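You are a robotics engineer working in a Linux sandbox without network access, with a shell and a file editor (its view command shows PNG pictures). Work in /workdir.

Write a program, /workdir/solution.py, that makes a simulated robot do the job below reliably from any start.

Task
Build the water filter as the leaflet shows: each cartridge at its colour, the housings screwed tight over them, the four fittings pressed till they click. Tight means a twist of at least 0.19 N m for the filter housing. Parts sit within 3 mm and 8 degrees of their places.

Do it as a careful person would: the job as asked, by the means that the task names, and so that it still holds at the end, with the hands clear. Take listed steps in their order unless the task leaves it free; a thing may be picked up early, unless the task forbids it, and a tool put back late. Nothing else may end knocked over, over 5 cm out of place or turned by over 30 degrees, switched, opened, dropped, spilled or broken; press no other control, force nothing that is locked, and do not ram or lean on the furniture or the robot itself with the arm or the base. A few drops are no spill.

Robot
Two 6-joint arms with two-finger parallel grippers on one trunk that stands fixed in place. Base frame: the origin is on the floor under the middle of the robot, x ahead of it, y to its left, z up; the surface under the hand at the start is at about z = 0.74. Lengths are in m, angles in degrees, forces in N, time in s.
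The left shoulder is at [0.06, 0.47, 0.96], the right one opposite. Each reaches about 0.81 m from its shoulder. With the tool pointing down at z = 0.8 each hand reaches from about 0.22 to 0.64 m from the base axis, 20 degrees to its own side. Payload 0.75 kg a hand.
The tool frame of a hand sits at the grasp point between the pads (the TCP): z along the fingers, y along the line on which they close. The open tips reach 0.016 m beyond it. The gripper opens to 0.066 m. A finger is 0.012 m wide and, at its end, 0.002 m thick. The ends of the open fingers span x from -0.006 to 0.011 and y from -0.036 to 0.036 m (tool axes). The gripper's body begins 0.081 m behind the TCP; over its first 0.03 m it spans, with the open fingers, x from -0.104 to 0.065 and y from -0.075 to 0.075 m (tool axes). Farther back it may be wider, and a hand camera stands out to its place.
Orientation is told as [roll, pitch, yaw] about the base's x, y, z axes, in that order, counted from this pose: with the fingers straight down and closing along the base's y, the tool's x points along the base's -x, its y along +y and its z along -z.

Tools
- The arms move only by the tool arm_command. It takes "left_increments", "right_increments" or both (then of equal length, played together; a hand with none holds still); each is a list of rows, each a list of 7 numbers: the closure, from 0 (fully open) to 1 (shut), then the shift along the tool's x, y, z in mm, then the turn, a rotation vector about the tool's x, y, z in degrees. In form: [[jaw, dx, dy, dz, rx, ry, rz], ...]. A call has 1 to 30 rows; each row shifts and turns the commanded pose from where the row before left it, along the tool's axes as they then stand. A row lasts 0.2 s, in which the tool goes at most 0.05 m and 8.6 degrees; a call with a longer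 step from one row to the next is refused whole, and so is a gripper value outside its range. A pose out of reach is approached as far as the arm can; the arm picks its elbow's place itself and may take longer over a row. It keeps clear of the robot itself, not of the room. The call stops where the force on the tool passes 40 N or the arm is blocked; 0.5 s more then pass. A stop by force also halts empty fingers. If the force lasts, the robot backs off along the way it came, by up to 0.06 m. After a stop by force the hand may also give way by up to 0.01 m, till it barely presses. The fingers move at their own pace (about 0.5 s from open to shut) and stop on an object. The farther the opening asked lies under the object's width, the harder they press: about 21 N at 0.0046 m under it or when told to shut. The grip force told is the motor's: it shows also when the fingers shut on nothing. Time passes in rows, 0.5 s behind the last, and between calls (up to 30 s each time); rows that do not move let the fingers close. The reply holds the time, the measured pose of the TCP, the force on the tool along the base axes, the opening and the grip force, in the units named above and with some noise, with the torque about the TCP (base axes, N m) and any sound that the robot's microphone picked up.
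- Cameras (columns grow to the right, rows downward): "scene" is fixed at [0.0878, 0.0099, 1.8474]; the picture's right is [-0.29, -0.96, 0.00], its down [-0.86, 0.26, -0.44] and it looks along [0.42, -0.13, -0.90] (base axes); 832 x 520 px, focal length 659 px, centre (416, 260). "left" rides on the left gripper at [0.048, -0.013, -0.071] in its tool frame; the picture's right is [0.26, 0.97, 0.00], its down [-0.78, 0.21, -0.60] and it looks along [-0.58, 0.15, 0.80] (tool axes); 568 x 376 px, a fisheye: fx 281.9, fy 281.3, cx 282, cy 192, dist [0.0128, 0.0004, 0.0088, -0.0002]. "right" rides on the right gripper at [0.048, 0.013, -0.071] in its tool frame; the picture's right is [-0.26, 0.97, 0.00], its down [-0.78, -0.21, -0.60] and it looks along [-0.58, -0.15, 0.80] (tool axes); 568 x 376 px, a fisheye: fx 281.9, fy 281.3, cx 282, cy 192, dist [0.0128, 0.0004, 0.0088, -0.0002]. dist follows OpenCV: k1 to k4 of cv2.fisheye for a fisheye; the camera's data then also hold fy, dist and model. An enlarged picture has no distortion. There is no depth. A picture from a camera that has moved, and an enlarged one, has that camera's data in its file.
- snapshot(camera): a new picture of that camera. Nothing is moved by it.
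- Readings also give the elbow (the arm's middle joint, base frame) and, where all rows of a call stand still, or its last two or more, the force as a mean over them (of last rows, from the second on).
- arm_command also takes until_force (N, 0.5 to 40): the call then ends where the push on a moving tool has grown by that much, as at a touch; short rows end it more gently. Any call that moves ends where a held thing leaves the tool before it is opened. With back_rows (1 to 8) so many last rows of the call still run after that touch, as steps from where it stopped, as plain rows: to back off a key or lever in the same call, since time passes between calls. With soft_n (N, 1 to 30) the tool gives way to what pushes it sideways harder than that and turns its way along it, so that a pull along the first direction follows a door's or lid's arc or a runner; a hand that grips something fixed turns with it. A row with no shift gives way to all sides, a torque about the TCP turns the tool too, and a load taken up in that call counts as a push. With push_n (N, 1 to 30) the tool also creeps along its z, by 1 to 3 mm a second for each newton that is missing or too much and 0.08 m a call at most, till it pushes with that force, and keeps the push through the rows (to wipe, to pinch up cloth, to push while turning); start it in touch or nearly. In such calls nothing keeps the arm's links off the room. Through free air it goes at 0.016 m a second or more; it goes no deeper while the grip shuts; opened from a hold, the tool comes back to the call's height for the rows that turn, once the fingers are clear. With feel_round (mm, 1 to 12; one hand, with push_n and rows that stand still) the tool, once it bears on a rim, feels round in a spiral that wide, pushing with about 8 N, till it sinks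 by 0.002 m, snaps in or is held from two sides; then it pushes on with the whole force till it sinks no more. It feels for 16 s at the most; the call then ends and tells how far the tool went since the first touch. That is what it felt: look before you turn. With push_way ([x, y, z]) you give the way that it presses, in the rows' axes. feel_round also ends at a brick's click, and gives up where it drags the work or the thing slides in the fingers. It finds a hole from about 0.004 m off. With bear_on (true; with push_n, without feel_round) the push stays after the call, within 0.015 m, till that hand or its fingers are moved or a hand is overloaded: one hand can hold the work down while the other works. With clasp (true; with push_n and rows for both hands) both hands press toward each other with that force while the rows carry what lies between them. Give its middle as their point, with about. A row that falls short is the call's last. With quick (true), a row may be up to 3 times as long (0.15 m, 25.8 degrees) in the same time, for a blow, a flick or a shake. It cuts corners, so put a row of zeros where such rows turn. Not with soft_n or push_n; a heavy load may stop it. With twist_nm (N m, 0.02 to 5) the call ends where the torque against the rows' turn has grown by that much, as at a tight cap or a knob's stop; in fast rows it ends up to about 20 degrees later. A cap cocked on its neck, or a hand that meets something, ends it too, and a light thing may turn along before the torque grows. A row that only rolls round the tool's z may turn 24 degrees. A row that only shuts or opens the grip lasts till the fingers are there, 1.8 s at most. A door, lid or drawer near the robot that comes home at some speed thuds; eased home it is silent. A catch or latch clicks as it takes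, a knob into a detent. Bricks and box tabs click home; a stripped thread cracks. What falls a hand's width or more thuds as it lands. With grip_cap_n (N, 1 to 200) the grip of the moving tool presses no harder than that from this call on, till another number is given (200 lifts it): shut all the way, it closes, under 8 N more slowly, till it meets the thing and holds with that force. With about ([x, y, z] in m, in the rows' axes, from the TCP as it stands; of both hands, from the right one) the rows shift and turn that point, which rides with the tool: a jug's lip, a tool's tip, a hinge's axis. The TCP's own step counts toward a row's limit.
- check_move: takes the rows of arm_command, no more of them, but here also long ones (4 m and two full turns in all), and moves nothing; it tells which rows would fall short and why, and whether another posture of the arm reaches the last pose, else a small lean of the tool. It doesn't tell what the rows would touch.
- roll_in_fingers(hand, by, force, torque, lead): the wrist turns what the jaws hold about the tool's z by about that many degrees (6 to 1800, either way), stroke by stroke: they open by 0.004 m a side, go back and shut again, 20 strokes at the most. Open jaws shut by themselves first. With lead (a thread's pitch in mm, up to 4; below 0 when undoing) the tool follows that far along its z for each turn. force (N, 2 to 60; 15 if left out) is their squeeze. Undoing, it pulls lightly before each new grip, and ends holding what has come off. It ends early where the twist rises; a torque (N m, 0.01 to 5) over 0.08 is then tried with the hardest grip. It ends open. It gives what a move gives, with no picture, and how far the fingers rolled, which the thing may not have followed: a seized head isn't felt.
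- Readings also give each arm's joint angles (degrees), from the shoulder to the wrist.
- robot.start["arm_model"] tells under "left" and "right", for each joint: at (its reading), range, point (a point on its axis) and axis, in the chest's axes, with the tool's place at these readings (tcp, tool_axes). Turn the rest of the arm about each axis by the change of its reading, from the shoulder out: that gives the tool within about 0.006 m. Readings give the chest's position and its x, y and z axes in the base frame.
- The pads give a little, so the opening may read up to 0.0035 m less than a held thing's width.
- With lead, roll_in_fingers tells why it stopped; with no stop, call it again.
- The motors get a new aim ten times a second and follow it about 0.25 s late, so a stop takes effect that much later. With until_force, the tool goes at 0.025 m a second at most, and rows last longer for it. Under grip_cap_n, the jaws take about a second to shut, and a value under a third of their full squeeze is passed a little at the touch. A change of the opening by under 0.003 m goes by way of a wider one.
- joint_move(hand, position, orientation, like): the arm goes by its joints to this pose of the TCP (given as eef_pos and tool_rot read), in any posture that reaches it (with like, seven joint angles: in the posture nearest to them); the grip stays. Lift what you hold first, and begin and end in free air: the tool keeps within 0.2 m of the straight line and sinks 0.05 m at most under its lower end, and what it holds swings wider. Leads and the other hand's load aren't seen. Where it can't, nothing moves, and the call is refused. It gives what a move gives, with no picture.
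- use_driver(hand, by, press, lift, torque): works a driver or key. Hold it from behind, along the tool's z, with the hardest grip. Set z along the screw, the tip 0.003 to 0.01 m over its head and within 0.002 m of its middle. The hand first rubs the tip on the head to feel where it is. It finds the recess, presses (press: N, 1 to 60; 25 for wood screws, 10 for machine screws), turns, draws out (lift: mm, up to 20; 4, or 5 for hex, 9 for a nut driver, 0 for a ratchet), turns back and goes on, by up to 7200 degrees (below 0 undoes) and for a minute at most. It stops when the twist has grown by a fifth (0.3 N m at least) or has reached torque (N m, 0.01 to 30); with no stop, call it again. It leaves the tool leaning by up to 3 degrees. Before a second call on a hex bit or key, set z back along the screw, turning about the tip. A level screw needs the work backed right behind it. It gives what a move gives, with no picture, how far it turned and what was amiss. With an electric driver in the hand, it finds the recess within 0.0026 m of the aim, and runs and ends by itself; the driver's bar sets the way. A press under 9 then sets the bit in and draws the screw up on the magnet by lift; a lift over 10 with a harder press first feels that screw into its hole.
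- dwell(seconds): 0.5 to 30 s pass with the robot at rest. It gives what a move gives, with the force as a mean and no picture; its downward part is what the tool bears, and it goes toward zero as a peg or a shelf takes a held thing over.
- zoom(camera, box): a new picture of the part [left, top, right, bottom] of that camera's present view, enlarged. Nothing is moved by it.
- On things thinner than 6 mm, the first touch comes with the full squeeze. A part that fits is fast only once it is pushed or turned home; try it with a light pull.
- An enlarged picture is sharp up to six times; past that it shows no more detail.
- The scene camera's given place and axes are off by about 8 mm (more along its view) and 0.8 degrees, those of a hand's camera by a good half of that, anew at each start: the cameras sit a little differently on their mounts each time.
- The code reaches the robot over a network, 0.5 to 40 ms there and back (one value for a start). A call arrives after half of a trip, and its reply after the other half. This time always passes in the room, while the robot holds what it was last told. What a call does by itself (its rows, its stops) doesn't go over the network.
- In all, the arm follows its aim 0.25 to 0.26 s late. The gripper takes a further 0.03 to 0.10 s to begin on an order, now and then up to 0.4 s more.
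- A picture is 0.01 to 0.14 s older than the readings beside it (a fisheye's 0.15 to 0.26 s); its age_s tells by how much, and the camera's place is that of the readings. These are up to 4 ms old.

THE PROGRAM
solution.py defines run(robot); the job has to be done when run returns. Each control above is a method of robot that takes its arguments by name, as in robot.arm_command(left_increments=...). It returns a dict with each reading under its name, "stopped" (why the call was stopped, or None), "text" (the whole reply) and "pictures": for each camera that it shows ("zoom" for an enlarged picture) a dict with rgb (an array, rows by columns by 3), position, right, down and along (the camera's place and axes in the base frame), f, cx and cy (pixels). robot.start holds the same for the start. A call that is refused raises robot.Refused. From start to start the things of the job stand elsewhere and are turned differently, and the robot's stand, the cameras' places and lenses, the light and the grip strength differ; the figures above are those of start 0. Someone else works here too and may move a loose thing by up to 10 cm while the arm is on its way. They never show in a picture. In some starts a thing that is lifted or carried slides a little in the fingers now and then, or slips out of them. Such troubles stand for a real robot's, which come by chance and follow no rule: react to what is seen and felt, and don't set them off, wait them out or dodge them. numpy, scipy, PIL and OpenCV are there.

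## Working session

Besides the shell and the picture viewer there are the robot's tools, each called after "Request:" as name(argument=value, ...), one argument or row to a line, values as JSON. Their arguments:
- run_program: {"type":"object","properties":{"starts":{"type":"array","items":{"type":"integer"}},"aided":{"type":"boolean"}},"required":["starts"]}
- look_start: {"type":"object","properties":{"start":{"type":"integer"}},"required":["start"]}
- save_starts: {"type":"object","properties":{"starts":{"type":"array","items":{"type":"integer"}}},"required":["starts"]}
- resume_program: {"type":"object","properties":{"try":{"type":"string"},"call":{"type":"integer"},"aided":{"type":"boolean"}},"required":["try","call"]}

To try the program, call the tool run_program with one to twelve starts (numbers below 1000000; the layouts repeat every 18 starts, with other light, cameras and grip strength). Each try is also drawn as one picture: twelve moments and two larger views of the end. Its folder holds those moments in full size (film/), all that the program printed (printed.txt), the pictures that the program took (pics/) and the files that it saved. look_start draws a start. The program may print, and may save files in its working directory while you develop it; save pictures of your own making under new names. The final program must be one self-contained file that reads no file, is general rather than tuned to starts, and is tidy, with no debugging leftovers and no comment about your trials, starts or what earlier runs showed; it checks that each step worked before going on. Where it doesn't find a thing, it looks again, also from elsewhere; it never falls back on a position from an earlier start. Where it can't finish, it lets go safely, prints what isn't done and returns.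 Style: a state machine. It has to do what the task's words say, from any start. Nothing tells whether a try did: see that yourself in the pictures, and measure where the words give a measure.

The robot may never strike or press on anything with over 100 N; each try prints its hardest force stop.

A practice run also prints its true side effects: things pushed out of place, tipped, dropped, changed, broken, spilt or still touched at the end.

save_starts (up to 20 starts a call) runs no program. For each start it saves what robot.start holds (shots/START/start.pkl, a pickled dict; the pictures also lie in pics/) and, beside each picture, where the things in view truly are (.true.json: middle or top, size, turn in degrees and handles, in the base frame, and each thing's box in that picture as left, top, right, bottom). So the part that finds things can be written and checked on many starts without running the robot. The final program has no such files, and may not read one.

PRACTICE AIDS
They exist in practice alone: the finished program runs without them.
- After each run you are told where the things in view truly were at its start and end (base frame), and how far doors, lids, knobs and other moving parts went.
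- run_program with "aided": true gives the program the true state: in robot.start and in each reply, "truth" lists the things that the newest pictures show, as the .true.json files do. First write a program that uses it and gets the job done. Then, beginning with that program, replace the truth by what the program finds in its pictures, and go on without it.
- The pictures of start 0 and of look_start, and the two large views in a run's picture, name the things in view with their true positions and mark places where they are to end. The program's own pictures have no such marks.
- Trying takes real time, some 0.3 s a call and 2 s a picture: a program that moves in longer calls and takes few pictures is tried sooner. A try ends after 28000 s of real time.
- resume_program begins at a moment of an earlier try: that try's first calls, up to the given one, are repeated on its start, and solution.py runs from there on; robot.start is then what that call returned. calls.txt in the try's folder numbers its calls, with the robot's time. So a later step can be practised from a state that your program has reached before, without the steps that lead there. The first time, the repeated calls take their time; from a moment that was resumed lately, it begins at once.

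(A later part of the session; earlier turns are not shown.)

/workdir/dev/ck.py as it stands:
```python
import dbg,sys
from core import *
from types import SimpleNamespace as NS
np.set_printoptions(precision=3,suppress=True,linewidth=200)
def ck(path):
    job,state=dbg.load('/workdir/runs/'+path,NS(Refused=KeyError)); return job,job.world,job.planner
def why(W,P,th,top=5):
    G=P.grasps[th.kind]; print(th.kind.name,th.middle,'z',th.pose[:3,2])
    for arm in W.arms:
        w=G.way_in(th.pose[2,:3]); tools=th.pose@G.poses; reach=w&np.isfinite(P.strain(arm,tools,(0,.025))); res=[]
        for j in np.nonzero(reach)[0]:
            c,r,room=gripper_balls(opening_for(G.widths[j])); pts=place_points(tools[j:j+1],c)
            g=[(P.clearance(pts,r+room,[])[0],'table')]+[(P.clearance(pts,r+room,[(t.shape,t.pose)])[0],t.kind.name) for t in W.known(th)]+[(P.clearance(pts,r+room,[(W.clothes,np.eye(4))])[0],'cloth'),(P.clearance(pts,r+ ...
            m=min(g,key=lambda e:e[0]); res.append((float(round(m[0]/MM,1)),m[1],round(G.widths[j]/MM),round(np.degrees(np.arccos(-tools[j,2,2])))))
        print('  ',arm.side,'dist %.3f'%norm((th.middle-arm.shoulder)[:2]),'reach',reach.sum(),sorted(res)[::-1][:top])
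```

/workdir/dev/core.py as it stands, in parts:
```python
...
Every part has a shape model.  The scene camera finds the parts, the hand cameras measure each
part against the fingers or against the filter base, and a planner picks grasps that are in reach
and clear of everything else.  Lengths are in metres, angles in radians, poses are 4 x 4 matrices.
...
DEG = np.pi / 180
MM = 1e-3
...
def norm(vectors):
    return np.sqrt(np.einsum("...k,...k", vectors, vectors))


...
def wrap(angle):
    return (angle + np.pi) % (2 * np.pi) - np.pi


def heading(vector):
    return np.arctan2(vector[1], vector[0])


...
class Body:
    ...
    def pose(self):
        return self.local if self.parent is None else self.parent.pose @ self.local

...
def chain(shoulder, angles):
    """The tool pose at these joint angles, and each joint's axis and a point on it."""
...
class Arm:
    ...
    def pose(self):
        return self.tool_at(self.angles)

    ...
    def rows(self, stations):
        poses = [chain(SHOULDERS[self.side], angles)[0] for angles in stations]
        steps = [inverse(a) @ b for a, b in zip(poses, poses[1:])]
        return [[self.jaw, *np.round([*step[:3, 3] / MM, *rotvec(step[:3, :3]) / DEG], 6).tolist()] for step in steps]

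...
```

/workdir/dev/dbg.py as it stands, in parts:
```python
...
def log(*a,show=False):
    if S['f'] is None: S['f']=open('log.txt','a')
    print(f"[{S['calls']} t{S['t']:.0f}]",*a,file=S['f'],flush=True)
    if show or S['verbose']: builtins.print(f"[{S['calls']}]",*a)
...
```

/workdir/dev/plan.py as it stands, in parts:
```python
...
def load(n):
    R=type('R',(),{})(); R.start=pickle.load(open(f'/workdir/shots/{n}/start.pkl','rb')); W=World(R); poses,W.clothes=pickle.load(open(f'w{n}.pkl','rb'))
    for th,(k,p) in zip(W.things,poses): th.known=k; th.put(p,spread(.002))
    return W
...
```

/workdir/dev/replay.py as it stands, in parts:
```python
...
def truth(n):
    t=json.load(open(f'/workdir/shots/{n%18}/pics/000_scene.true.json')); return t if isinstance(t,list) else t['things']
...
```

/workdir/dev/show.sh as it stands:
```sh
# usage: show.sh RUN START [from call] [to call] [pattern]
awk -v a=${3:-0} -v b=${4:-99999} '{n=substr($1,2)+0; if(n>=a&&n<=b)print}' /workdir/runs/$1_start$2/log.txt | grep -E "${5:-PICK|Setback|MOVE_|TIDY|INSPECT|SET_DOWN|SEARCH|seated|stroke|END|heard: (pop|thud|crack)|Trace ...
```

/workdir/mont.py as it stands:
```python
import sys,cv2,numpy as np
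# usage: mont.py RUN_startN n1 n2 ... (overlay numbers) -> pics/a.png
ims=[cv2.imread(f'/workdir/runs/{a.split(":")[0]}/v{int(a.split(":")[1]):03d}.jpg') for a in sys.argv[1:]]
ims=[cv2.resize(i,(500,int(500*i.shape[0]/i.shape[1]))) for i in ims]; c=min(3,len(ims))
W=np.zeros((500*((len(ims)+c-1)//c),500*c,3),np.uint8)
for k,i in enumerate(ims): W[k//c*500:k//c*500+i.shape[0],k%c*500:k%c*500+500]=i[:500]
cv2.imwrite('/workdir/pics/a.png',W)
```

```bash
cd /workdir; for s in 36 37 38 39 40 41 42 43 44 45 49 53; do echo "== $s: "; awk '/PICK/{n=$4" "$5; sub(/ (left|right)/,"",n); printf " | %s>%s:", substr(n,1,7), substr($(NF-1),1,2)} /lower ->/{printf " %s",$5}' runs/022_start$s/log.txt; echo; done
```

```text
== 36: 
 | sedimen>ba: 0.4 | carbon >ba: 1.0 | fine ca>ba: 0.9 | housing>ba: 1.4 | housing>ba: 2.3 | housing>ba: | housing>ba: 92.8 93.3 0.4 | vent st>ba: 14.6 1.7 | tap kno>ba: 0.4 | inlet e>bo: -0.4 | inlet e>ba: 2.0 | spout>bo: | spout>ta: -1.1 | spout>bo: -0.2 | spout>ba: 14.8 14.5 13.1 14.6 15.0 13.7 2.0
== 37: 
 | spout>ta: | spout>ta: 3.3 | sedimen>ba: 0.5 | carbon >ba: 0.2 | fine ca>ta: 0.8 | fine ca>ba: 0.3 | housing>ba: 1.6 | housing>ba: 2.2 | housing>ta: | housing>ta: 1.1 | housing>ba: 2.4 | vent st>ba: 0.2 | tap kno>ba: -1.0 | inlet e>ta: -0.1 | inlet e>ta: 0.3 | inlet e>bo: 12.2 0.3 | inlet e>ba: 2.6 | spout>bo: -2.3 | spout>ba: 0.5
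== 38: 
 | vent st>bo: 11.9 0.1 | tap kno>ta: 0.1 | inlet e>ta: 0.4 | sedimen>ba: 0.0 | carbon >ba: 1.0 | fine ca>ba: 0.7 | housing>ba: 1.2 | housing>ba: 1.8 | housing>ba: 96.5 96.5 96.6 96.3 96.5 96.5 96.5 96.3 96.4 96.7 96.4 96.3 1.9 | housing>ba: 96.3 96.5 96.2 96.4 96.6 96.1 96.4 96.8 96.3 96.3 96.4 96.4 1.8 | housing>ba: 95.9 96.5 96.2 96.5 96.0 96.5 96.4 96.3 96.4 96.8 96.6 96.4 1.1 | housing>ba: 96.1 96.4 96.4 96.4 96.6 96.3 96.4 96.3 96.3 96.2 96.5 96.1 1.5 | housing>ba: 96.3 96.3 96.2 96.4 96.4 96.5 96.2 96.6 96.4 96.6 96.3 96.3 1.5
== 39: 
 | housing>ta: 2.1 | vent st>bo: 0.5 | inlet e>ta: -0.1 | sedimen>ba: 0.5 | carbon >ba: 2.1 | fine ca>ba: 0.5 | housing>ba: -0.0 | housing>ba: 97.0 97.5 97.3 97.0 96.9 96.5 97.0 96.4 97.5 97.4 97.4 97.5 1.9 | housing>ba: | housing>ba: 102.6 97.2 97.0 97.1 97.4 97.3 97.1 96.9 97.4 97.1 97.5 97.3 1.7 | housing>ba: 96.4 96.9 97.0 97.3 97.0 97.2 97.3 97.5 96.9 97.1 97.1 97.2 1.0 | housing>ba: 96.9 96.7 97.3 97.0 97.1 97.4 96.7 96.8 96.5 96.9 97.1 97.3 1.2 | housing>ba: 96.9 96.8 97.1 96.5 97.0 96.7 1.1
== 40: 
 | sedimen>ba: 0.3 | fine ca>ba: 3.6 | carbon >ba: 0.9 | housing>ba: 2.3 | housing>ba: 2.3 | housing>ta: 0.5 | housing>ba: 95.3 95.1 94.9 94.6 95.2 95.1 94.7 95.0 94.7 95.0 95.0 94.6 0.4 | housing>ba: 95.2 95.1 95.0 94.5 95.0 94.7 94.8 94.6 94.8 94.1 94.7 94.6 0.0 | housing>ba: 93.6 94.2 93.9 93.1 94.2 93.2 0.6 | vent st>ba: 3.7 | tap kno>ba: 0.0 | inlet e>ta: -1.9 | inlet e>bo: 0.2 | inlet e>ba: 0.1 | spout>ta: -1.6 | spout>bo: -1.0 | spout>ba: 0.7
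== 41: 
 | fine ca>ba: 0.3 | carbon >ba: 1.4 | sedimen>ba: 2.2 | housing>ba: 1.5 | housing>ba: 2.4 | housing>ba: 2.4 | vent st>ba: -0.4 | tap kno>ba: 0.8 | inlet e>ta: -0.7 | inlet e>bo: 0.1 | inlet e>ba: -0.2 | inlet e>ba: 0.6 | spout>bo: -0.9 | spout>bo: 13.4 11.7 13.5 11.8 1.1 | spout>bo: 13.1 13.2 13.2 13.2 13.3 13.1 13.1 12.8 12.9 13.2 13.1 13.2 1.8 | spout>bo: 13.4 13.0 13.3 12.9 13.4 13.2 13.1 13.0 13.3 13.1 13.2 13.1 2.0 | spout>bo: 13.2 13.2 13.2 13.2 13.5 13.5 13.2 13.5 13.5 13.3 13.2 13.1 2.6
== 42: 
 | inlet e>bo: -0.9 | sedimen>ba: 1.0 | carbon >ba: 1.9 | fine ca>ba: 3.3 | housing>ba: 3.0 | housing>ba: 2.0 | housing>ta: 0.3 | housing>ba: -1.0 | vent st>ba: 0.5 | tap kno>ba: -0.4
== 43: 
 | spout>ta: 7.4 | fine ca>ba: 0.1 | sedimen>ba: 1.1 | carbon >ba: 17.0 14.6 14.8 0.4 | housing>ba: 2.4 | housing>ba: 1.8 | housing>ba: 3.7 | vent st>ba: 2.8 | tap kno>ba: -0.5 | inlet e>ta: -0.7 | inlet e>bo: -0.7 | inlet e>ba: 1.7 | spout>bo: -1.7 | spout>bo: | spout>bo: 13.6 15.7 0.3 | spout>bo: 1.6 | spout>ba: 14.8 0.8
== 44: 
 | sedimen>ba: 0.7 | carbon >ta: 0.8 | carbon >ba: 0.3 | fine ca>ta: -0.5 | fine ca>ba: 1.0 | housing>ba: 0.8 | housing>ba: 2.2 | housing>ba: 2.7 | vent st>ba: 12.8 12.4 11.6 -0.0 | tap kno>ba: 0.0 | inlet e>ta: 0.7 | inlet e>bo: -0.4 | inlet e>ba: 0.7 | spout>bo: -2.8 | spout>bo: -1.1 | spout>ba: 0.2
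== 45: 
 | sedimen>ba: 1.2 | fine ca>ba: 0.7 | carbon >ba: 0.9 | housing>ba: 1.1 | housing>ba: 2.1 | housing>ba: 2.7 | vent st>ba: -0.1 | tap kno>ba: -0.6
== 49: 
 | fine ca>ba: 0.2 | sedimen>ba: 1.3 | carbon >ba: 0.6 | housing>ba: 1.0 | housing>ba: 1.7 | housing>ba: 1.4 | vent st>ba: 1.4 | tap kno>ta: -0.4 | tap kno>ba: 0.4 | inlet e>ta: -0.4 | inlet e>bo: 0.5 | inlet e>ba: -0.3 | inlet e>ba: 1.2 | spout>ta: | spout>ta: 0.7 | spout>bo: | spout>bo: -2.5 | spout>ba: 14.5 13.5 1.4
== 53: 
 | sedimen>ba: 1.5 | carbon >ba: 3.1 | fine ca>ta: -1.3 | fine ca>ba: 1.1 | housing>ba: | housing>ba: 0.9 | housing>ba: 1.3 | housing>ta: 7.5 | housing>ba: 1.4 | vent st>ba: 1.4 | tap kno>ba: 0.2 | inlet e>ta: -1.9 | inlet e>ta: -0.6 | inlet e>bo: -0.1 | inlet e>ba: 1.2 | spout>bo: | spout>bo: | spout>bo: -2.0 | spout>bo: 12.2 13.1 0.7 | spout>ba: | spout>ba: 13.0 13.9 14.6 15.2 14.9 12.3 14.6 14.9 13.0 14.8 14.9 12.6 8.0 | spout>bo: -1.9
```

```bash
cd /workdir; for s in 36 37 40 41 43 44 49; do echo "== $s: "; awk '/PICK/{n=$0; sub(/.*PICK /,"",n); last=""} / push /{last=$0; sub(/.*\] \[/,"[",last)} /seated (vent|tap|inlet|spout)/{s=$0; sub(/.*(True|None|False)/,"",s); print n, "| held", last, "| seen", s}' runs/022_start$s/log.txt | sed 's/  */ /g; s/filter base//'; done
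```

```text
== 36: 
vent stopper right w16 12>12  c0.1 | held [-43.4 -37.9 -10.7] | seen [-43.9 -38.2 -10.6] tilt 2.4 yaw 14.8
tap knob right w26 12>12  c0.1 | held [ 42.9 -36.3 1.7] | seen [ 42.7 -36. 1.8] tilt 1.6 yaw 60.0
inlet elbow right w34 23>24  c0.3 | held [-104.4 -37.1 -10.9] | seen [-103.9 -38.3 -11.4] tilt 0.3 yaw 179.7
spout right w25 35>34  c0.4 | held [103.6 -37.6 -11.2] | seen [103.3 -37.7 -10.9] tilt 1.2 yaw -89.5
== 37: 
vent stopper left w16 34>34  c0.4 | held [-41.6 -38.5 -12.6] | seen [-40.8 -37.6 -12.3] tilt 3.5 yaw 150.1
tap knob right w26 24>24  c0.2 | held [ 43.2 -35.6 0.5] | seen [ 42.7 -35.6 0.2] tilt 1.6 yaw -119.8
inlet elbow left w18 34>34  c0.3 | held [-103.1 -37.2 -10.5] | seen [-104.2 -37.7 -11.2] tilt 0.2 yaw -179.7
spout right w25 34>34  c0.4 | held [104.8 -36.3 -11.9] | seen [104.7 -36.4 -12.4] tilt 1.1 yaw -90.1
== 40: 
vent stopper right w16 24>24  c0.1 | held [-42.5 -38.2 -8.7] | seen [-43.1 -38.3 -8.9] tilt 1.3 yaw -179.9
tap knob right w26 8>34  c0.3 | held [ 42.5 -37.7 1.5] | seen [ 42.6 -37.4 2.2] tilt 0.6 yaw 150.4
inlet elbow right w34 15>16  c0.4 | held [-103.9 -37.3 -12.8] | seen [-103.5 -37.1 -12.6] tilt 1.5 yaw 179.2
spout right w25 39>34  c0.5 | held [103.3 -37.3 -11.7] | seen [103.7 -37. -12.1] tilt 0.9 yaw -90.3
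== 41: 
vent stopper left w16 24>24  c0.2 | held [-43.2 -37.3 -12.9] | seen [-42.6 -37.7 -12.7] tilt 1.7 yaw -14.9
tap knob right w26 34>34  c1.8 | held [ 43.4 -37.6 2.3] | seen [ 43. -36.9 2.3] tilt 1.0 yaw 120.2
inlet elbow left w18 43>43  c1.7 | held [-104.4 -37.6 -13.3] | seen [-104.9 -37.6 -13.2] tilt 0.4 yaw 171.4
inlet elbow left w18 43>43  c1.7 | held [-103.6 -37.2 -12.6] | seen [-103.8 -37.7 -12.7] tilt 0.2 yaw -179.7
== 43: 
vent stopper right w16 12>11  c0.1 | held [-43.6 -40.1 -11.3] | seen [-43.4 -39.3 -10.7] tilt 2.0 yaw 0.0
tap knob right w26 43>41  c0.7 | held [ 41.8 -36.4 0.9] | seen [ 42.3 -36.3 0.9] tilt 1.5 yaw 30.4
inlet elbow left w18 34>33  c0.3 | held [-103.4 -38.9 -11.8] | seen [-103.3 -37.6 -11. ] tilt 0.5 yaw 179.8
spout right w25 36>33  c0.4 | held [104.7 -36.7 -11.9] | seen [104.2 -36.2 -12.4] tilt 1.7 yaw -90.4
== 44: 
vent stopper left w16 34>34  c0.5 | held [-42.8 -38.6 -12.5] | seen [-42.9 -38.1 -12.7] tilt 0.7 yaw -7.2
tap knob right w26 8>12  c0.1 | held [ 42.7 -36.4 1.5] | seen [ 43.1 -36.2 1.6] tilt 1.3 yaw 29.9
inlet elbow left w18 34>34  c0.3 | held [-103.6 -38.9 -13.2] | seen [-103.8 -38.7 -12.7] tilt 1.3 yaw 179.3
spout right w25 34>34  c0.4 | held [103.6 -36.5 -12.2] | seen [104.3 -36.5 -12.4] tilt 0.6 yaw -89.7
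== 49: 
vent stopper left w16 34>34  c0.3 | held [-43.3 -38.3 -11.8] | seen [-43. -37.7 -11.8] tilt 0.8 yaw -74.5
tap knob left w26 12>12  c0.1 | held [ 43.4 -36.8 1.6] | seen [ 42.7 -36.3 2.3] tilt 1.9 yaw -119.4
inlet elbow left w18 44>43  c1.7 | held [-105.1 -37.4 -13.4] | seen [-105.2 -37.6 -13.4] tilt 0.1 yaw 171.6
inlet elbow left w18 43>43  c1.7 | held [-105.2 -37.4 -13.1] | seen [-105. -37.5 -13.2] tilt 0.3 yaw 179.8
spout right w25 43>43  c1.1 | held [105. -37.5 -11. ] | seen [102.3 -37.2 -12.1] tilt 1.7 yaw -91.7
```

```bash
cd /workdir; grep -h 'seated.*cartridge' runs/022_start*/log.txt | sed 's/.*True//; s/yaw.*//; s/  */ /g' | tr '\n' ';'; echo; cd dev; cat > tr.py <<'E'
import pickle
def truths(run):
    f=open(f'/workdir/runs/{run}/truth.pkl','rb'); out=[]
    while True:
        try: out.append(pickle.load(f))
        except EOFError: return out
def at(T,call,pat):
    t=[t for c,t in T if c<=call][-1]
    return [(x['name'][:14],x.get('centre') or x.get('top'),x.get('yaw'),x.get('tilt')) for x in t if any(p in x['name'] for p in pat.split('|'))]
E
for s in 38 39 40 36; do grep -m2 -B14 'lower -> 9' /workdir/runs/022_start$s/log.txt | grep -E 'see|lower| go' | tail -n +1 | head -9 | cut -c1-140; echo; done
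```

```text
 [-83.7 26.8 9.7] tilt 2.2 ; [-0.7 24.7 11.2] tilt 0.9 ; [86.1 25. 10.5] tilt 0.9 ; [-88.4 26.4 10.5] tilt 1.8 ; [ 0.5 24.4 10.1] tilt 1.0 ; [84.3 24.7 10.1] tilt 0.4 ; [-85.5 26.7 9.1] tilt 1.0 ; [-0.2 23.6 10.7] tilt 0.3 ; [86.1 24.2 10.5] tilt 0.3 ; [-84.1 25. 10. ] tilt 1.0 ; [-0.9 24.1 12.4] tilt 0.2 ; [87.6 23.8 10.9] tilt 0.7 ; [-87.7 25.1 9.7] tilt 1.2 ; [86.4 24.6 13.9] tilt 0.4 ; [-0.3 23.7 10.5] tilt 0.3 ; [85.5 25.3 9.8] tilt 0.5 ; [ 0.4 23.6 11. ] tilt 0.5 ; [-86. 23.8 13.2] tilt 0.0 ; [-86.5 23. 11. ] tilt 0.4 ; [-0. 23.9 11.5] tilt 0.7 ; [84.8 27.1 10.4] tilt 1.7 ; [87.8 26. 9.5] tilt 0.8 ; [-84.6 22.3 10.2] tilt 1.0 ; [ 1.9 22. 13.6] tilt 1.0 ; [-85.7 25.3 9.6] tilt 0.4 ; [ 0.9 24.1 10.4] tilt 0.2 ; [86.8 24.4 10.9] tilt 0.6 ; [-87.3 24.4 10.4] tilt 0.6 ; [84.4 24. 10.4] tilt 0.5 ; [ 0.4 23.6 10.6] tilt 0.6 ; [84.9 25. 9.9] tilt 0.1 ; [-86.4 23. 10.9] tilt 0.8 ; [-0.1 24.2 10.7] tilt 0.7 ; [-85.7 24.5 10.1] tilt 0.4 ; [ 0.2 23.5 13.1] tilt 0.3 ; [86.1 23.7 12.7] tilt 0.2 ;
[397 t582]     see#119 housing True sup 0.87 n 772 st 0.7 [-0.2  0.2  0.6] [ 0.1  0.4 -0. ]
[398 t585]    go right [38 26 64 -1 79  6] err [ 3.5 -1.  -1.7] [-0.2  0.3 -0.3]
[399 t585]     see filter base None
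[399 t585]     see#120 housing True sup 0.79 n 784 st 0.2 [-0.1 -0.   0. ] [-0.   0.1  0. ]
[401 t586]     see filter base None
[401 t586]     see#121 housing True sup 0.80 n 785 st 0.2 [ 0.  0. -0.] [ 0. -0. -0.]
[403 t588]     see filter base None
[403 t588]     see#122 housing True sup 0.80 n 785 st 0.2 [-0. -0.  0.] [ 0. -0. -0.]
[406 t592]   lower -> 96.5 off [ 0.6  1.4 96.5]

[387 t620]     see#108 housing True sup 0.86 n 642 st 1.7 [-0.4 -0.1  1.9] [-0.4  0.7 -0. ]
[388 t622]    go right [48 36 53 -6 57 11] err [-3.8 -0.3 -1.6] [0.1 0.2 0.2]
[389 t622]     see filter base None
[389 t622]     see#109 housing True sup 0.84 n 642 st 0.1 [-0.1 -0.1 -0. ] [-0.1  0.1  0. ]
[391 t624]     see filter base None
[391 t624]     see#110 housing True sup 0.83 n 650 st 0.1 [-0.  0. -0.] [ 0. -0. -0.]
[393 t626]     see filter base None
[393 t626]     see#111 housing True sup 0.82 n 641 st 0.1 [-0. -0. -0.] [-0.  0.  0.]
[396 t630]   lower -> 97.0 off [-0.8  1.7 97. ]

[281 t366]     see#87 housing True sup 0.84 n 586 st 0.3 [ 0.2  0.  -0.2] [ 0.  -0.1  0.1]
[282 t372]    go right [ 60  13  98 -40 102 131] err [-0.  -0.8 -2.4] [-0.2  0.   0.2]
[283 t372]     see filter base None
[283 t372]     see#88 housing True sup 0.77 n 470 st 0.3 [-0.1  0.1 -0.2] [-0.1  0.   0. ]
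[285 t374]     see filter base None
[285 t374]     see#89 housing True sup 0.79 n 475 st 0.3 [-0. -0. -0.] [-0.1 -0.1  0. ]
[288 t378]   lower -> 95.3 off [ 2.2 -2.  95.3]
[290 t379]     see filter base None
[290 t379]     see#90 housing True sup 0.76 n 460 st 1.1 [-0.7  1.1 -0.9] [1.8 1.1 0.1]

[312 t466]     see#90 housing True sup 0.83 n 634 st 0.9 [-0.6  0.3  0.8] [0.1 0.6 0. ]
[313 t470]    go right [ 43   0 108  29  49 -56] err [-0.1 -0.8 -0.1] [-0.1 -0.1 -0.3]
[314 t470]     see filter base None
[314 t470]     see#91 housing True sup 0.76 n 649 st 0.3 [-0.1 -0.3  0. ] [-0.2  0.   0. ]
[316 t471]     see filter base None
[316 t471]     see#92 housing True sup 0.77 n 642 st 0.1 [-0. -0.  0.] [0. 0. 0.]
[319 t475]   lower -> 92.8 off [ 3.1  2.4 92.8]
[321 t476]     see filter base None
[321 t476]     see#93 housing True sup 0.76 n 642 st 0.1 [-0. -0. -0.] [ 0. -0. -0.]
```

```bash
cd /workdir; python3 mont.py 022_start38:120 022_start39:109 022_start36:91; ls runs/022_start38/pics | head -5; ls runs/022_start38/pics | wc -l; cd dev; cat > t21.py <<'E'
from ck import *
from tr import *
import builtins,glob,json
from PIL import Image
p=builtins.print
for s,c in ((38,399),(39,389),(40,283),(36,314)):
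    T=truths(f'022_start{s}')
    cks=sorted(int(f.split('ck')[-1][:-4]) for f in glob.glob(f'/workdir/runs/022_start{s}/ck*.pkl')); k=[x for x in cks if x<=c][-1]
    job,W,P=ck(f'022_start{s}/ck{k}.pkl')
    p(s,k,'belief base',W.base.pose[:3,3],'yaw %.1f'%(heading(W.base.pose[:,0])/DEG),'z',W.base.pose[:3,2], 'stop',job.leg.stop.pose[:3,3])
    for cc in (0,c+6): p('  ',cc,[x for c2,t in T if c2<=max(cc,4) for x in at([(c2,t)],c2,'base')][-1:], at(T,max(cc,4),'cartridge|housing'))
E
python3 t21.py | cut -c1-700
```

```text
000_left.json
000_left.png
000_right.json
000_right.png
000_scene.json
700
38 397 belief base [ 0.535 -0.212  0.781] yaw -28.1 z [ 0.024 -0.001  1.   ] stop [ 0.47 -0.15  0.79]
   0 [('filter base', [0.595, -0.221, 0.777], -29.0, 1)] [('sediment cartr', [0.467, 0.021, 0.795], 73.0, 0), ('carbon cartrid', [0.559, 0.057, 0.795], 144.0, 0), ('fine cartridge', [0.644, 0.011, 0.795], -67.0, 0), ('filter housing', [0.493, -0.4, 0.804], -155.0, 0), ('filter housing', [0.53, -0.5, 0.804], -90.0, 0), ('filter housing', [0.645, -0.398, 0.804], -37.0, 0)]
   405 [('filter base', [0.541, -0.206, 0.776], -34.0, 2)] [('sediment cartr', [0.485, -0.138, 0.838], 55.0, 2), ('carbon cartrid', [0.556, -0.186, 0.835], 141.0, 2), ('fine cartridge', [0.628, -0.234, 0.833], -70.0, 2), ('filter housing', [0.478, -0.15, 0.947], -138.0, 1), ('filter housing', [0.556, -0.186, 0.836], -56.0, 2), ('filter housing', [0.628, -0.234, 0.834], -26.0, 2)]
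39 387 belief base [ 0.49  -0.028  0.779] yaw -21.3 z [ 0.018 -0.001  1.   ] stop [ 0.498 -0.005  0.786]
   0 [('filter base', [0.593, -0.02, 0.777], -24.0, 1)] [('sediment cartr', [0.424, 0.171, 0.795], -77.0, 0), ('carbon cartrid', [0.549, 0.201, 0.795], -70.0, 0), ('fine cartridge', [0.626, 0.185, 0.795], -81.0, 0), ('filter housing', [0.47, -0.27, 0.804], -90.0, 0), ('filter housing', [0.53, -0.35, 0.804], -90.0, 0), ('filter housing', [0.638, -0.186, 0.804], -117.0, 0)]
   395 [('filter base', [0.496, -0.012, 0.777], -31.0, 2)] [('sediment cartr', [0.436, 0.054, 0.838], -93.0, 2), ('carbon cartrid', [0.509, 0.009, 0.836], -100.0, 2), ('fine cartridge', [0.583, -0.036, 0.834], -21.0, 2), ('filter housing', [0.404, -0.138, 0.804], -91.0, 0), ('filter housing', [0.583, -0.036, 0.835], 58.0, 2), ('filter housing', [0.503, -0.004, 0.938], -137.0, 1)]
40 281 belief base [ 0.397 -0.213  0.78 ] yaw -156.9 z [-0.012  0.001  1.   ] stop [ 0.327 -0.269  0.786]
   0 [('filter base', [0.399, -0.216, 0.778], -164.0, 0)] [('sediment cartr', [0.382, 0.025, 0.795], 39.0, 0), ('carbon cartrid', [0.498, 0.102, 0.795], -102.0, 0), ('fine cartridge', [0.557, -0.015, 0.795], -7.0, 0), ('filter housing', [0.454, -0.364, 0.804], -48.0, 0), ('filter housing', [0.48, -0.45, 0.804], -90.0, 0), ('filter housing', [0.654, -0.328, 0.774], -86.0, 83)]
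   289 [('filter base', [0.399, -0.216, 0.778], -164.0, 0)] [('sediment cartr', [0.488, -0.215, 0.838], 12.0, 0), ('carbon cartrid', [0.406, -0.239, 0.838], 109.0, 0), ('fine cartridge', [0.323, -0.263, 0.838], 159.0, 0), ('filter housing', [0.406, -0.239, 0.839], -32.0, 0), ('filter housing', [0.488, -0.215, 0.839], -58.0, 0), ('filter housing', [0.33, -0.275, 0.95], -149.0, 2)]
36 312 belief base [ 0.416 -0.111  0.782] yaw 23.7 z [0.003 0.003 1.   ] stop [ 0.327 -0.124  0.789]
   0 [('filter base', [0.417, -0.107, 0.778], 19.0, 0)] [('sediment cartr', [0.359, 0.043, 0.795], -155.0, 0), ('carbon cartrid', [0.497, 0.166, 0.795], 13.0, 0), ('fine cartridge', [0.569, 0.124, 0.795], 23.0, 0), ('filter housing', [0.45, -0.27, 0.804], 97.0, 0), ('filter housing', [0.53, -0.4, 0.804], -90.0, 0), ('filter housing', [0.739, -0.334, 0.795], 111.0, 0)]
   320 [('filter base', [0.416, -0.111, 0.778], 17.0, 0)] [('sediment cartr', [0.327, -0.113, 0.838], -154.0, 0), ('carbon cartrid', [0.409, -0.088, 0.838], -14.0, 0), ('fine cartridge', [0.491, -0.062, 0.838], -6.0, 0), ('filter housing', [0.409, -0.088, 0.839], 114.0, 0), ('filter housing', [0.491, -0.062, 0.839], -58.0, 0), ('filter housing', [0.331, -0.117, 0.947], 175.0, 1)]
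```

View /workdir/pics/a.png

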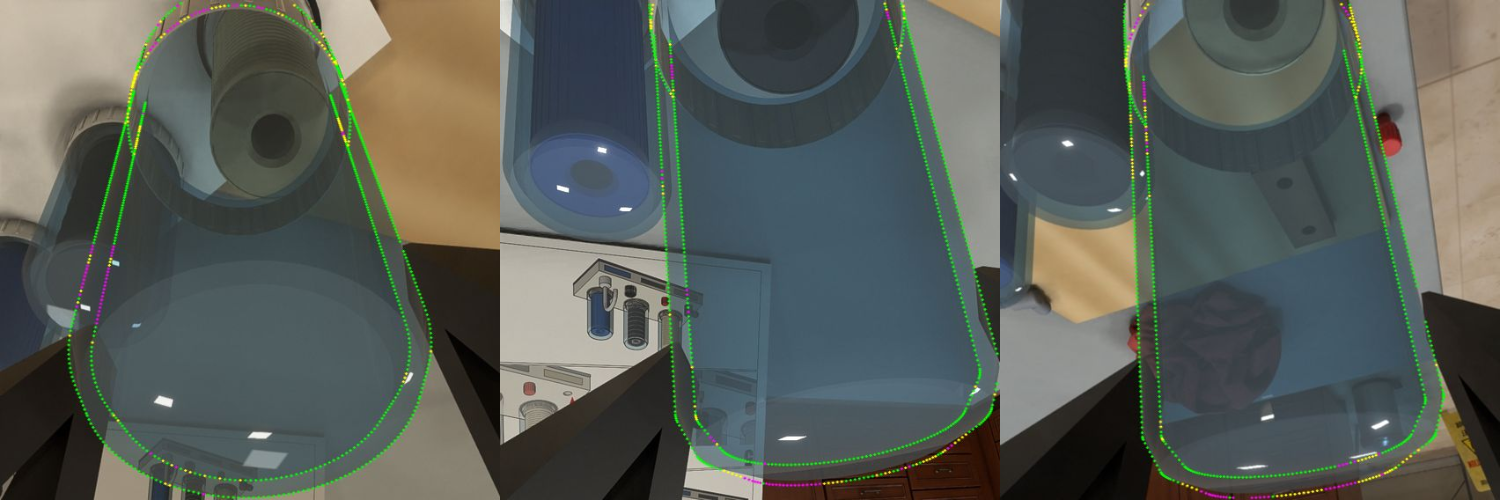

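```bash
cd /workdir/dev; cat > t22.py <<'E'
from ck import *
from tr import *
import builtins,glob,json,sys
p=builtins.print
import core
core.Grasps=lambda k:None; dbg.Grasps=lambda k:None
for s in sys.argv[2:]:
    run=f'{sys.argv[1]}_start{s}'; T=truths(run)
    cks=sorted(int(f.split('ck')[-1][:-4]) for f in glob.glob(f'/workdir/runs/{run}/ck*.pkl')); out=[]; last=None
    for k in cks[1:]:
        job,state=dbg.load(f'/workdir/runs/{run}/ck{k}.pkl',NS(Refused=KeyError)); W=job.world
        t=[x for c2,t in T if c2<=k for x in at([(c2,t)],c2,'base')][-1]
        e=wrap(heading(W.base.pose[:,0])-t[2]*DEG)/DEG; d=(W.base.pose[:2,3]-t[1][:2])/MM
        if last is None or abs(e-last[0])>1.2 or abs(t[2]-last[1])>1: out.append(f"{k}{state[:4]}:T{t[2]:.0f} e{e:+.1f}({d[0]:.0f},{d[1]:.0f})"); last=e,t[2]
    p(s,*out)
E
python3 t22.py 022 36 37 38 39 40 41 42 43 44 45 49 53
```

```text
36 20choo:T19 e-0.8(3,-13) 217choo:T17 e+1.7(-1,-3) 238choo:T17 e+0.4(-3,-4) 291choo:T17 e+6.7(-1,-0) 419seat:T17 e-0.1(-2,-2)
37 24choo:T-93 e+0.0(6,-7) 232choo:T-93 e+4.5(6,-3) 250seat:T-93 e-0.0(-1,-1) 307choo:T-93 e+5.4(-0,-4) 349seat:T-93 e+0.1(-2,-1) 408choo:T-93 e+5.3(-9,-3) 431put:T-93 e-0.0(-0,-1)
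38 21choo:T-29 e+0.6(1,3) 307choo:T-28 e+2.9(-0,-1) 331choo:T-28 e+0.4(-2,0) 387choo:T-34 e+5.9(-6,-6)
39 24choo:T-24 e+0.1(4,-7) 376choo:T-31 e+9.6(-7,-16)
40 23choo:T-164 e+0.6(-6,-5) 178choo:T-164 e+2.8(-1,0) 202seat:T-164 e+0.6(-1,3) 255choo:T-164 e+7.1(-4,3) 659seat:T-164 e+0.3(0,3)
41 21choo:T169 e+0.1(2,12) 218choo:T169 e+3.9(-4,-4) 238seat:T169 e-0.0(-1,-0) 290choo:T168 e+4.4(-3,1) 311seat:T168 e+0.4(-1,-1) 493put:T170 e-1.4(-1,-3) 501seat:T170 e+0.1(-1,-0)
42 21sear:T-171 e+0.3(-8,5) 292choo:T-180 e+5.4(2,-0) 312seat:T-180 e+0.4(5,-1) 466choo:T-180 e+6.1(2,8) 488seat:T-180 e+0.6(4,-2)
43 21choo:T-20 e-0.2(-0,2) 321choo:T-36 e+1.0(2,-3) 450choo:T-41 e+5.4(4,-4) 472seat:T-41 e+0.1(3,-5) 560choo:T-42 e+2.2(3,-0) 584seat:T-42 e-0.2(1,-3)
44 20choo:T-90 e-0.2(5,-4) 285choo:T-89 e+1.1(1,-4) 400choo:T-90 e+2.7(2,-1) 419seat:T-90 e+0.1(0,-1) 482choo:T-90 e+5.5(-9,-2) 531seat:T-90 e-0.3(-1,-2)
45 21sear:T176 e-0.8(3,9) 116seat:T176 e+0.4(2,4) 285choo:T173 e+4.9(4,4) 308seat:T174 e-0.2(1,4) 368choo:T173 e+6.9(-0,6) 386seat:T173 e+0.1(2,5) 452choo:T173 e+6.0(-1,14) 473seat:T173 e+0.2(1,5)
49 22choo:T173 e-0.4(2,2) 268choo:T170 e+2.3(0,-1) 287seat:T170 e+0.1(1,0) 421choo:T170 e+6.3(1,11) 444seat:T170 e+0.2(2,1) 571put:T171 e-1.0(2,-2) 706tidy:T171 e+0.3(2,2)
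53 21choo:T-90 e-0.1(1,4) 298choo:T-88 e+0.3(-1,-2) 538choo:T-86 e+0.7(-4,-2)
```

```bash
cd /workdir/dev; W=120 sh show.sh 022 43 210 262 'see#|turn|swing|stroke|grip 0 |!!' | cut -d' ' -f1,3- ; cat > t23.py <<'E'
from tr import *
import sys
T=truths(sys.argv[1]); last=None; out=[]
for c,t in T:
    if int(sys.argv[2])<=c<=int(sys.argv[3]):
        b=[(round(x[1][0]*1e3),round(x[1][1]*1e3),int(x[2]),x[3]) for x in at([(c,t)],c,'filter base|board')]
        if b and b!=last: out.append(f'{c}:{b}'.replace(' ','')); last=b
print(*out,sep='\n')
E
python3 t23.py 022_start43 200 460
```

```text
[210 see#89 housing True sup 0.86 n 640 st 0.3 [-0.2 -0.1 0.1] [ 0. 0. -0.]
[212 see#90 housing True sup 0.82 n 641 st 0.1 [-0. -0. 0.] [ 0. -0. 0.]
[221 see#91 filter base True sup 1.00 n 42 st 0.9 [-0.8 0.4 -0.1] [ 0.1 0.1 -0.1]
[221 see#92 housing True sup 0.51 n 495 st 2.5 [-2.7 -0.7 -0.6] [-0.3 0.8 -0. ]
[222 stroke ('right', 38, 110)
[224 see#93 filter base True sup 0.88 n 156 st 2.4 [ 0.2 -0.9 -1.4] [ 0.1 0.1 -0.4]
[228 grip 0 gap 0.0548 26.2 F [-10.3, -4.9, -0.2]
[229 swing at -360 twist -0.34 F [-9.9 -9.8 -0.2] err [ 0.3 -0.7 -4.2]
[230 turn 0+110 False
[231 swing at -250 twist 0.00 F [-10.7 -4.7 0. ] err [ 1.8 0.3 -2.6]
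[232 see#94 filter base True sup 0.92 n 161 st 1.0 [ 0.3 -0.5 0.1] [ 0.1 0.1 -0. ]
[235 grip 0 gap 0.0548 26.1 F [-0.9, 0.8, -0.5]
[236 swing at -360 twist 0.17 F [-10. -10.7 1.3] err [ 1.4 -1.4 -0. ]
[237 turn 110+110 False
[238 swing at -250 twist 0.03 F [-11.3 -4.6 -0.4] err [-0. -0.2 -2.2]
[239 see#95 filter base True sup 0.78 n 174 st 5.6 [-1.1 -4. -0.2] [-0.2 0.1 1.3]
[242 grip 0 gap 0.055 25.9 F [-4.3, -0.6, -1.7]
[243 swing at -360 twist -0.30 F [-10. -11.1 -0.2] err [-0.3 -1.8 -2.5]
[244 turn 220+110 False
[245 swing at -250 twist -0.01 F [-11.5 -5.6 0.9] err [ 1. 0.1 -2.9]
[246 see#96 filter base True sup 0.83 n 178 st 3.7 [ 0. -3.3 -0.2] [-0.1 -0. 0.5]
[249 grip 0 gap 0.0551 26.2 F [3.3, 2.5, -0.1]
[250 swing at -360 twist -0.14 F [-10.5 -11.1 0.3] err [-0.5 0. -0.9]
[251 turn 330+110 False
[252 swing at -250 twist -0.00 F [-11.9 -5.8 0.2] err [ 0.3 0.2 -2.6]
[253 see#97 filter base True sup 0.84 n 173 st 2.2 [-0.3 -1.4 -0.7] [ 0. 0. -0.2]
[256 grip 0 gap 0.0553 25.9 F [-6.4, -2.7, 1.8]
[257 swing at -360 twist -0.29 F [-8.4 -9. 0. ] err [-0.8 0.4 -4.2]
[258 turn 440+110 False
[259 swing at -250 twist 0.05 F [-11.2 -5.9 -0.2] err [-0.1 0.3 -2.8]
[260 see#98 filter base True sup 0.78 n 169 st 2.3 [-0.6 -1.7 -0.1] [-0. 0. 0.4]
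[262 grip 0 gap 0.0552 25.8 F [7.4, 4.3, 0.5]
200:[(488,-84,-20,1),(373,-70,-90,0)]
228:[(488,-84,-21,1),(373,-70,-90,0)]
235:[(489,-85,-20,1),(373,-70,-90,0)]
236:[(489,-86,-21,1),(373,-70,-90,0)]
243:[(488,-86,-21,1),(373,-70,-90,0)]
257:[(488,-87,-21,1),(373,-70,-90,0)]
270:[(489,-87,-20,1),(373,-70,-90,0)]
276:[(490,-87,-20,1),(373,-70,-90,0)]
287:[(491,-87,-20,1),(373,-70,-90,0)]
288:[(491,-87,-19,1),(373,-70,-90,0)]
294:[(491,-87,-20,1),(373,-70,-90,0)]
298:[(491,-87,-19,1),(373,-70,-90,0)]
299:[(490,-88,-20,1),(373,-70,-90,0)]
300:[(491,-87,-20,1),(373,-70,-90,0)]
301:[(489,-86,-22,1),(373,-70,-90,0)]
305:[(490,-85,-21,1),(373,-70,-90,0)]
306:[(490,-79,-25,1),(373,-70,-90,0)]
307:[(492,-71,-30,2),(373,-70,-90,0)]
308:[(493,-63,-35,2),(373,-70,-90,0)]
314:[(493,-64,-35,1),(373,-70,-90,0)]
315:[(492,-64,-36,2),(373,-70,-90,0)]
343:[(495,-62,-35,2),(373,-70,-90,0)]
354:[(495,-62,-35,1),(373,-70,-90,0)]
355:[(496,-62,-35,2),(373,-70,-90,0)]
368:[(497,-61,-35,2),(373,-70,-90,0)]
376:[(498,-61,-35,1),(373,-70,-90,0)]
377:[(498,-61,-35,2),(373,-70,-90,0)]
382:[(498,-61,-35,1),(373,-70,-90,0)]
383:[(498,-60,-36,1),(373,-70,-90,0)]
384:[(498,-60,-36,2),(373,-70,-90,0)]
389:[(499,-60,-36,1),(373,-70,-90,0)]
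390:[(499,-60,-36,2),(373,-70,-90,0)]
396:[(499,-60,-36,1),(373,-70,-90,0)]
397:[(499,-59,-36,2),(373,-70,-90,0)]
404:[(500,-59,-36,2),(373,-70,-90,0)]
407:[(501,-58,-36,2),(373,-70,-90,0)]
408:[(501,-58,-35,2),(373,-70,-90,0)]
409:[(502,-58,-35,2),(373,-70,-90,0)]
412:[(502,-57,-35,2),(373,-70,-90,0)]
418:[(503,-57,-36,2),(373,-70,-90,0)]
433:[(502,-58,-37,2),(373,-70,-90,0)]
434:[(501,-58,-37,1),(373,-70,-90,0)]
435:[(499,-59,-38,2),(373,-70,-90,0)]
440:[(498,-56,-41,2),(373,-70,-90,0)]
443:[(498,-57,-41,2),(373,-70,-90,0)]
```

```bash
cd /workdir/dev; W=120 sh show.sh 022 43 283 321 'see#|turn|swing|stroke|grip 0 |!!' | cut -d' ' -f1,3- | sed 's/swing at//; s/filter base True//'; echo; W=120 sh show.sh 022 39 340 376 'turn|swing|stroke|grip 0 |!!' | cut -d' ' -f1,3-| sed 's/swing at//; s/filter base True//'; python3 t23.py 022_start39 200 380 | tail -8
```

```text
[283  -300 twist -0.05 F [9.4 5.3 0.4] err [ 0.2 0.4 -1. ]
[284  -313 twist -0.13 F [-9.7 -9. 1.2] err [ 0.5 1. -1.1]
[285  -326 twist -0.09 F [-6.6 -6.7 0.7] err [ 0.6 1.4 -1.5]
[286  -339 twist -0.14 F [-8.6 -8.1 0.5] err [ 0.9 1.4 -1.7]
[287  -352 twist -0.08 F [-6.4 -8.9 -0.3] err [ 1.2 2. -1.9]
[288  -360 twist -0.12 F [-7.2 -9.3 0.1] err [ 1.2 1.8 -2. ]
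[289 turn 880+110 False
[290  -250 twist -0.01 F [-12.5 -6.7 -0.6] err [ 0.3 2.5 -2.9]
[291 see#102  sup 0.90 n 140 st 2.9 [ 1.6 0.6 -0.2] [ 0.1 -0.2 0.6]
[294 grip 0 gap 0.0551 26.6 F [-5.7, -2.0, -1.6]
[295  -263 twist -0.19 F [10.2 3.2 -0.4] err [ 0.3 0.4 -1.3]
[296  -276 twist -0.15 F [ 7.6 3.7 -0.2] err [ 0.6 0.2 -1.5]
[297  -289 twist -0.06 F [ 8.9 4.2 -0.1] err [ 0.7 0.5 -1.1]
[298  -302 twist -0.24 F [8. 3.8 0.2] err [ 1. 0.9 -1.3]
[299  -315 twist -0.10 F [-8.9 -9.1 1.4] err [ 0.3 -0.3 -1.6]
[300  -328 twist -0.02 F [-8.6 -9.9 1.5] err [ 0.7 0.5 -1.8]
[301  -341 twist 0.53 F [-6.5 -9.8 0.3] err [ 2.2 -1.9 -2.8]
[302 turn 990+91 True
[305 grip 0 gap 0.0547 25.9 F [1.9, 0.6, -0.6]
[306  -346 twist 0.26 F [-10.9 -11.6 -0.2] err [ 1. -0.2 -1.4]
[307  -351 twist 0.24 F [-11.2 -12.6 1.8] err [ 0.8 -0.5 -1.5]
[308  -356 twist 0.38 F [-7.6 -9.5 0.1] err [ 0.4 0.1 -1.4]
[309 turn 1081+15 True
[310  -250 twist 0.03 F [-11.8 -4.7 -0.4] err [ 0.2 1.1 -1.6]
[311 see#103 filter base False sup 0.15 n 168 st 2.5 [-1.8 -1.3 -0.1] [-0.1 0.1 -0.1]
[311 see#104  sup 0.60 n 141 st 6.0 [ 9.1 22.3 -0.5] [ -0.2 0.2 -15.4]
[314 grip 0 gap 0.0549 26.0 F [6.1, 3.7, 0.4]
[315  -255 twist 0.59 F [10.7 3.9 0.7] err [-1.2 0.1 -0.2]
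[316 turn 1096+5 True
[317 grip 0 gap 0.055 25.8 F [4.9, 1.6, 1.0]
[318  -260 twist 0.41 F [10.4 5. 0.2] err [-1. 1.2 -1.2]
[319 turn 1101+5 True

[340  -330 twist -0.24 F [-9. -8.4 -1.7] err [-2. 0.8 -4.6]
[341 turn 910+70 False
[342  -260 twist -0.01 F [-10.1 -6.5 -0.6] err [ 1.4 -1.9 -3.8]
[346 grip 0 gap 0.0549 32.8 F [13.2, 7.9, -0.2]
[347  -273 twist 0.10 F [12.1 8.6 -0.9] err [-0.3 -1.1 -0.5]
[348  -286 twist 0.08 F [11.6 8.1 -0.7] err [-1. -0.8 -0.8]
[349  -299 twist 0.06 F [ 6.4 6.5 -0.5] err [-1.7 -0.3 -0.8]
[350  -312 twist 0.09 F [-7.3 -4.5 1.5] err [-1.8 0.1 -1.6]
[351  -325 twist 0.10 F [-8.3 -7.7 1.9] err [-1.9 0.9 -1.4]
[352  -330 twist 0.05 F [-10.8 -9.8 1.7] err [-1.8 1.2 -1.3]
[353 turn 980+70 False
[354  -260 twist 0.02 F [-10. -5.6 0. ] err [-0.7 -1.7 -2.8]
[358 grip 0 gap 0.0542 33.0 F [-8.2, -5.3, -0.4]
[359  -273 twist -0.20 F [11.5 6. -1.7] err [-1.3 -4.3 -8.5]
[360  -286 twist -0.05 F [ 8.3 4.7 -1.7] err [-2.4 -3.1 -8.8]
[361  -299 twist 0.52 F [ 6. 3.3 -1.5] err [-1.3 -3.7 -8.6]
[362 turn 1050+39 True
[365 grip 0 gap 0.0551 33.1 F [-3.8, -3.1, 2.4]
[366  -304 twist 0.27 F [-4.7 -5.8 -0.3] err [ 1.3 -0.8 -0.3]
[367  -309 twist 0.41 F [-6.9 -9.5 0.8] err [-0. -1.5 -0.3]
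[368 turn 1089+10 True
[369 grip 0 gap 0.0543 33.4 F [1.7, -0.1, 1.2]
[370  -314 twist 0.68 F [ -8.2 -10.6 1.5] err [ 0.9 -1.3 -0.3]
[371 turn 1099+5 True
[372 grip 0 gap 0.0542 33.1 F [1.8, 1.1, 1.4]
[373  -319 twist 0.66 F [ -9.5 -11.2 2.1] err [ 0. -2.2 -0.7]
[374 turn 1104+5 True
323:[(492,-21,-23,1),(375,-69,-90,0)]
358:[(492,-21,-23,1),(374,-69,-90,0)]
359:[(492,-22,-24,1),(374,-69,-90,0)]
360:[(492,-21,-23,1),(374,-69,-90,0)]
361:[(495,-18,-26,1),(374,-69,-90,0)]
370:[(495,-18,-27,1),(374,-69,-90,0)]
373:[(495,-12,-31,2),(374,-69,-90,0)]
374:[(496,-12,-31,2),(374,-69,-90,0)]
```

```bash
cd /workdir/dev; cat > t24.py <<'E'
from tr import *
import sys,re,numpy as np
def last(T,call,pat):
    for c,t in T[::-1]:
        if c<=call:
            r=at([(c,t)],c,pat)
            if r: return r
for s in sys.argv[2:]:
    run=f'{sys.argv[1]}_start{s}'; T=truths(run); L=open(f'/workdir/runs/{run}/log.txt').read().split('\n'); out=[]
    for i,l in enumerate(L):
        if l.split()[2:3]==['SCREW']:
            c0=int(l[1:].split()[0]); turns=[]; lean=None
            for m in L[i+1:]:
                w=m.split()
                if w[2]=='stroke': lean=w[4]
                if w[2]=='turn': turns.append((int(m[1:].split()[0]),w[3],w[4]))
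                if w[2] in('CHOOSE','SCREW'): c1=int(m[1:].split()[0]); break
            if not turns: continue
            seq=[]
            H0=last(T,c0+4,'housing'); b=last(T,c0+4,'filter base')[0]
            # housing being screwed: the one on the base whose yaw changes
            H1=last(T,turns[0][0],'housing')
            cand=[h for h in H1 if abs(h[1][2]-.84)<.012 and all(np.hypot(h[1][0]-g[1][0],h[1][1]-g[1][1])>.02 or abs(h[2]-g[2])>8 for g in H0)]
            if not cand: out.append('?'); continue
            pos=np.array(cand[0][1])
            def rel(c):
                h=min(last(T,c,'housing'),key=lambda h:np.linalg.norm(np.array(h[1])-pos)); return h[2]-last(T,c,'filter base')[0][2]
            r0=rel(c0+4); tot=lambda c: 1080+(-(rel(c)-r0)+180)%360-180
            firm=[t for t in turns if t[2]=='True']
            out.append(f"lean{lean} "+' '.join(f"{sum(map(int,t[1].split('+')))}/{tot(t[0]):.0f}" for t in firm[-5:])+f" base{last(T,c1,'filter base')[0][2]-b[2]:+.0f}")
    print(s,' | '.join(out))
E
python3 t24.py 022 36 37 38 39 40 41 42 43 44 45 49 53
```

```text
36 lean30, 1086/1080 1091/1080 1096/1080 1106/1079 base-2 | lean0, 1087/1080 1092/1080 base+0 | lean0, 1082/1075 1092/1081 base+0
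37 lean0, 1084/1080 1089/1081 base+0 | lean0, 1097/1081 1102/1081 base+0 | lean0, 1087/1079 1092/1079 base+0
38 lean22, 1085/1080 1090/1080 1095/1080 1100/1080 base+1 | lean0, 1084/1074 1089/1075 base-6
39 lean38, 1089/1079 1099/1079 1104/1079 1109/1080 base-7
40 lean0, 1084/1080 1089/1080 base+0 | lean0, 1087/1079 1092/1080 base+0 | lean0, 1100/1092 1105/1096 base+0
41 lean0, 1079/1075 1084/1078 base+0 | lean0, 1079/1074 1084/1078 base-1 | lean0, 1118/1078 1123/1081 base+1
42 lean38, 1115/1079 1120/1079 1125/1079 1130/1079 base-9 | lean0, 1100/1097 1105/1096 base+0 | lean0, 1080/1073 1085/1076 base-1
43 lean38, 1081/1079 1096/1079 1101/1079 1106/1079 base-16 | lean38, 1048/1053 1089/1078 1094/1077 1099/1078 1104/1078 base-6 | lean30, 1080/1080 1085/1080 1090/1080 1095/1080 base-1
44 lean38, 1080/1067 1098/1080 1103/1080 1108/1080 base+1 | lean30, 1034/1029 1104/1080 1109/1080 1114/1080 1124/1080 base-1 | lean0, 1184/1091 1189/1094 base+0
45 lean38, 1087/1078 1092/1078 1107/1077 1112/1077 base-4 | lean0, 1108/1072 1113/1075 base-1 | lean0, 1196/1096 1201/1096 base+0
49 lean30, 1102/1095 1107/1095 1112/1095 1117/1095 base-2 | lean0, 1100/1093 1105/1093 base+0 | lean0, 1095/1089 1100/1092 base+0
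53 lean38, 1105/1096 1110/1095 1120/1095 1125/1095 base+2 | lean38, 1104/1096 1119/1095 1124/1095 1129/1095 base-1 | lean14, 1098/1095 1103/1095 1113/1095 base+2
```

```bash
cd /workdir/dev; cat > t25.py <<'E'
from ck import *
from tr import *
import builtins,sys,re,pickle
p=builtins.print
def last(T,call,pat):
    for c,t in T[::-1]:
        if c<=call:
            r=at([(c,t)],c,pat)
            if r: return r
for s in sys.argv[2:]:
    run=f'{sys.argv[1]}_start{s}'; T=truths(run); f=open(f'/workdir/runs/{run}/cmd.pkl','rb'); C={}
    while True:
        try: r=pickle.load(f); C[r[0]]=r
        except EOFError: break
    L=open(f'/workdir/runs/{run}/log.txt').read().split('\n'); lean=0; rows=[]
    tw=lambda c: -chain(np.zeros(3),C[c][3])[0][:3,2]@C[c][8]/np.cos(lean*DEG)
    for i,l in enumerate(L):
        w=l.split()
        if len(w)<4: continue
        c=int(w[0][1:])
        if w[2]=='stroke' and len(w)>4: lean=int(w[4].strip(',')); rows=[]
        if w[2]=='grip' and w[3]=='0': cur=[c]
        if w[2]=='swing' and lean: cur.append(c)
        if w[2]=='turn' and lean:
            n=int(w[3].split('+')[0]); m=int(w[3].split('+')[1]); cs=[k for k in cur if k in C]
            if n+m>1000:
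                y=[last(T,k,'filter base')[0][2] for k in cs]
                rows.append(f"{w[3]}:"+','.join(f"{tw(k)*100:.0f}"+('*' if j and abs(y[j]-y[j-1])>1.5 else '') for j,k in enumerate(cs)))
        if w[2]=='CHOOSE' and rows: p(s,lean,*rows); rows=[]
E
python3 t25.py 022 36 38 39 42 43 44 45 49 53
```

```text
(no output)
```

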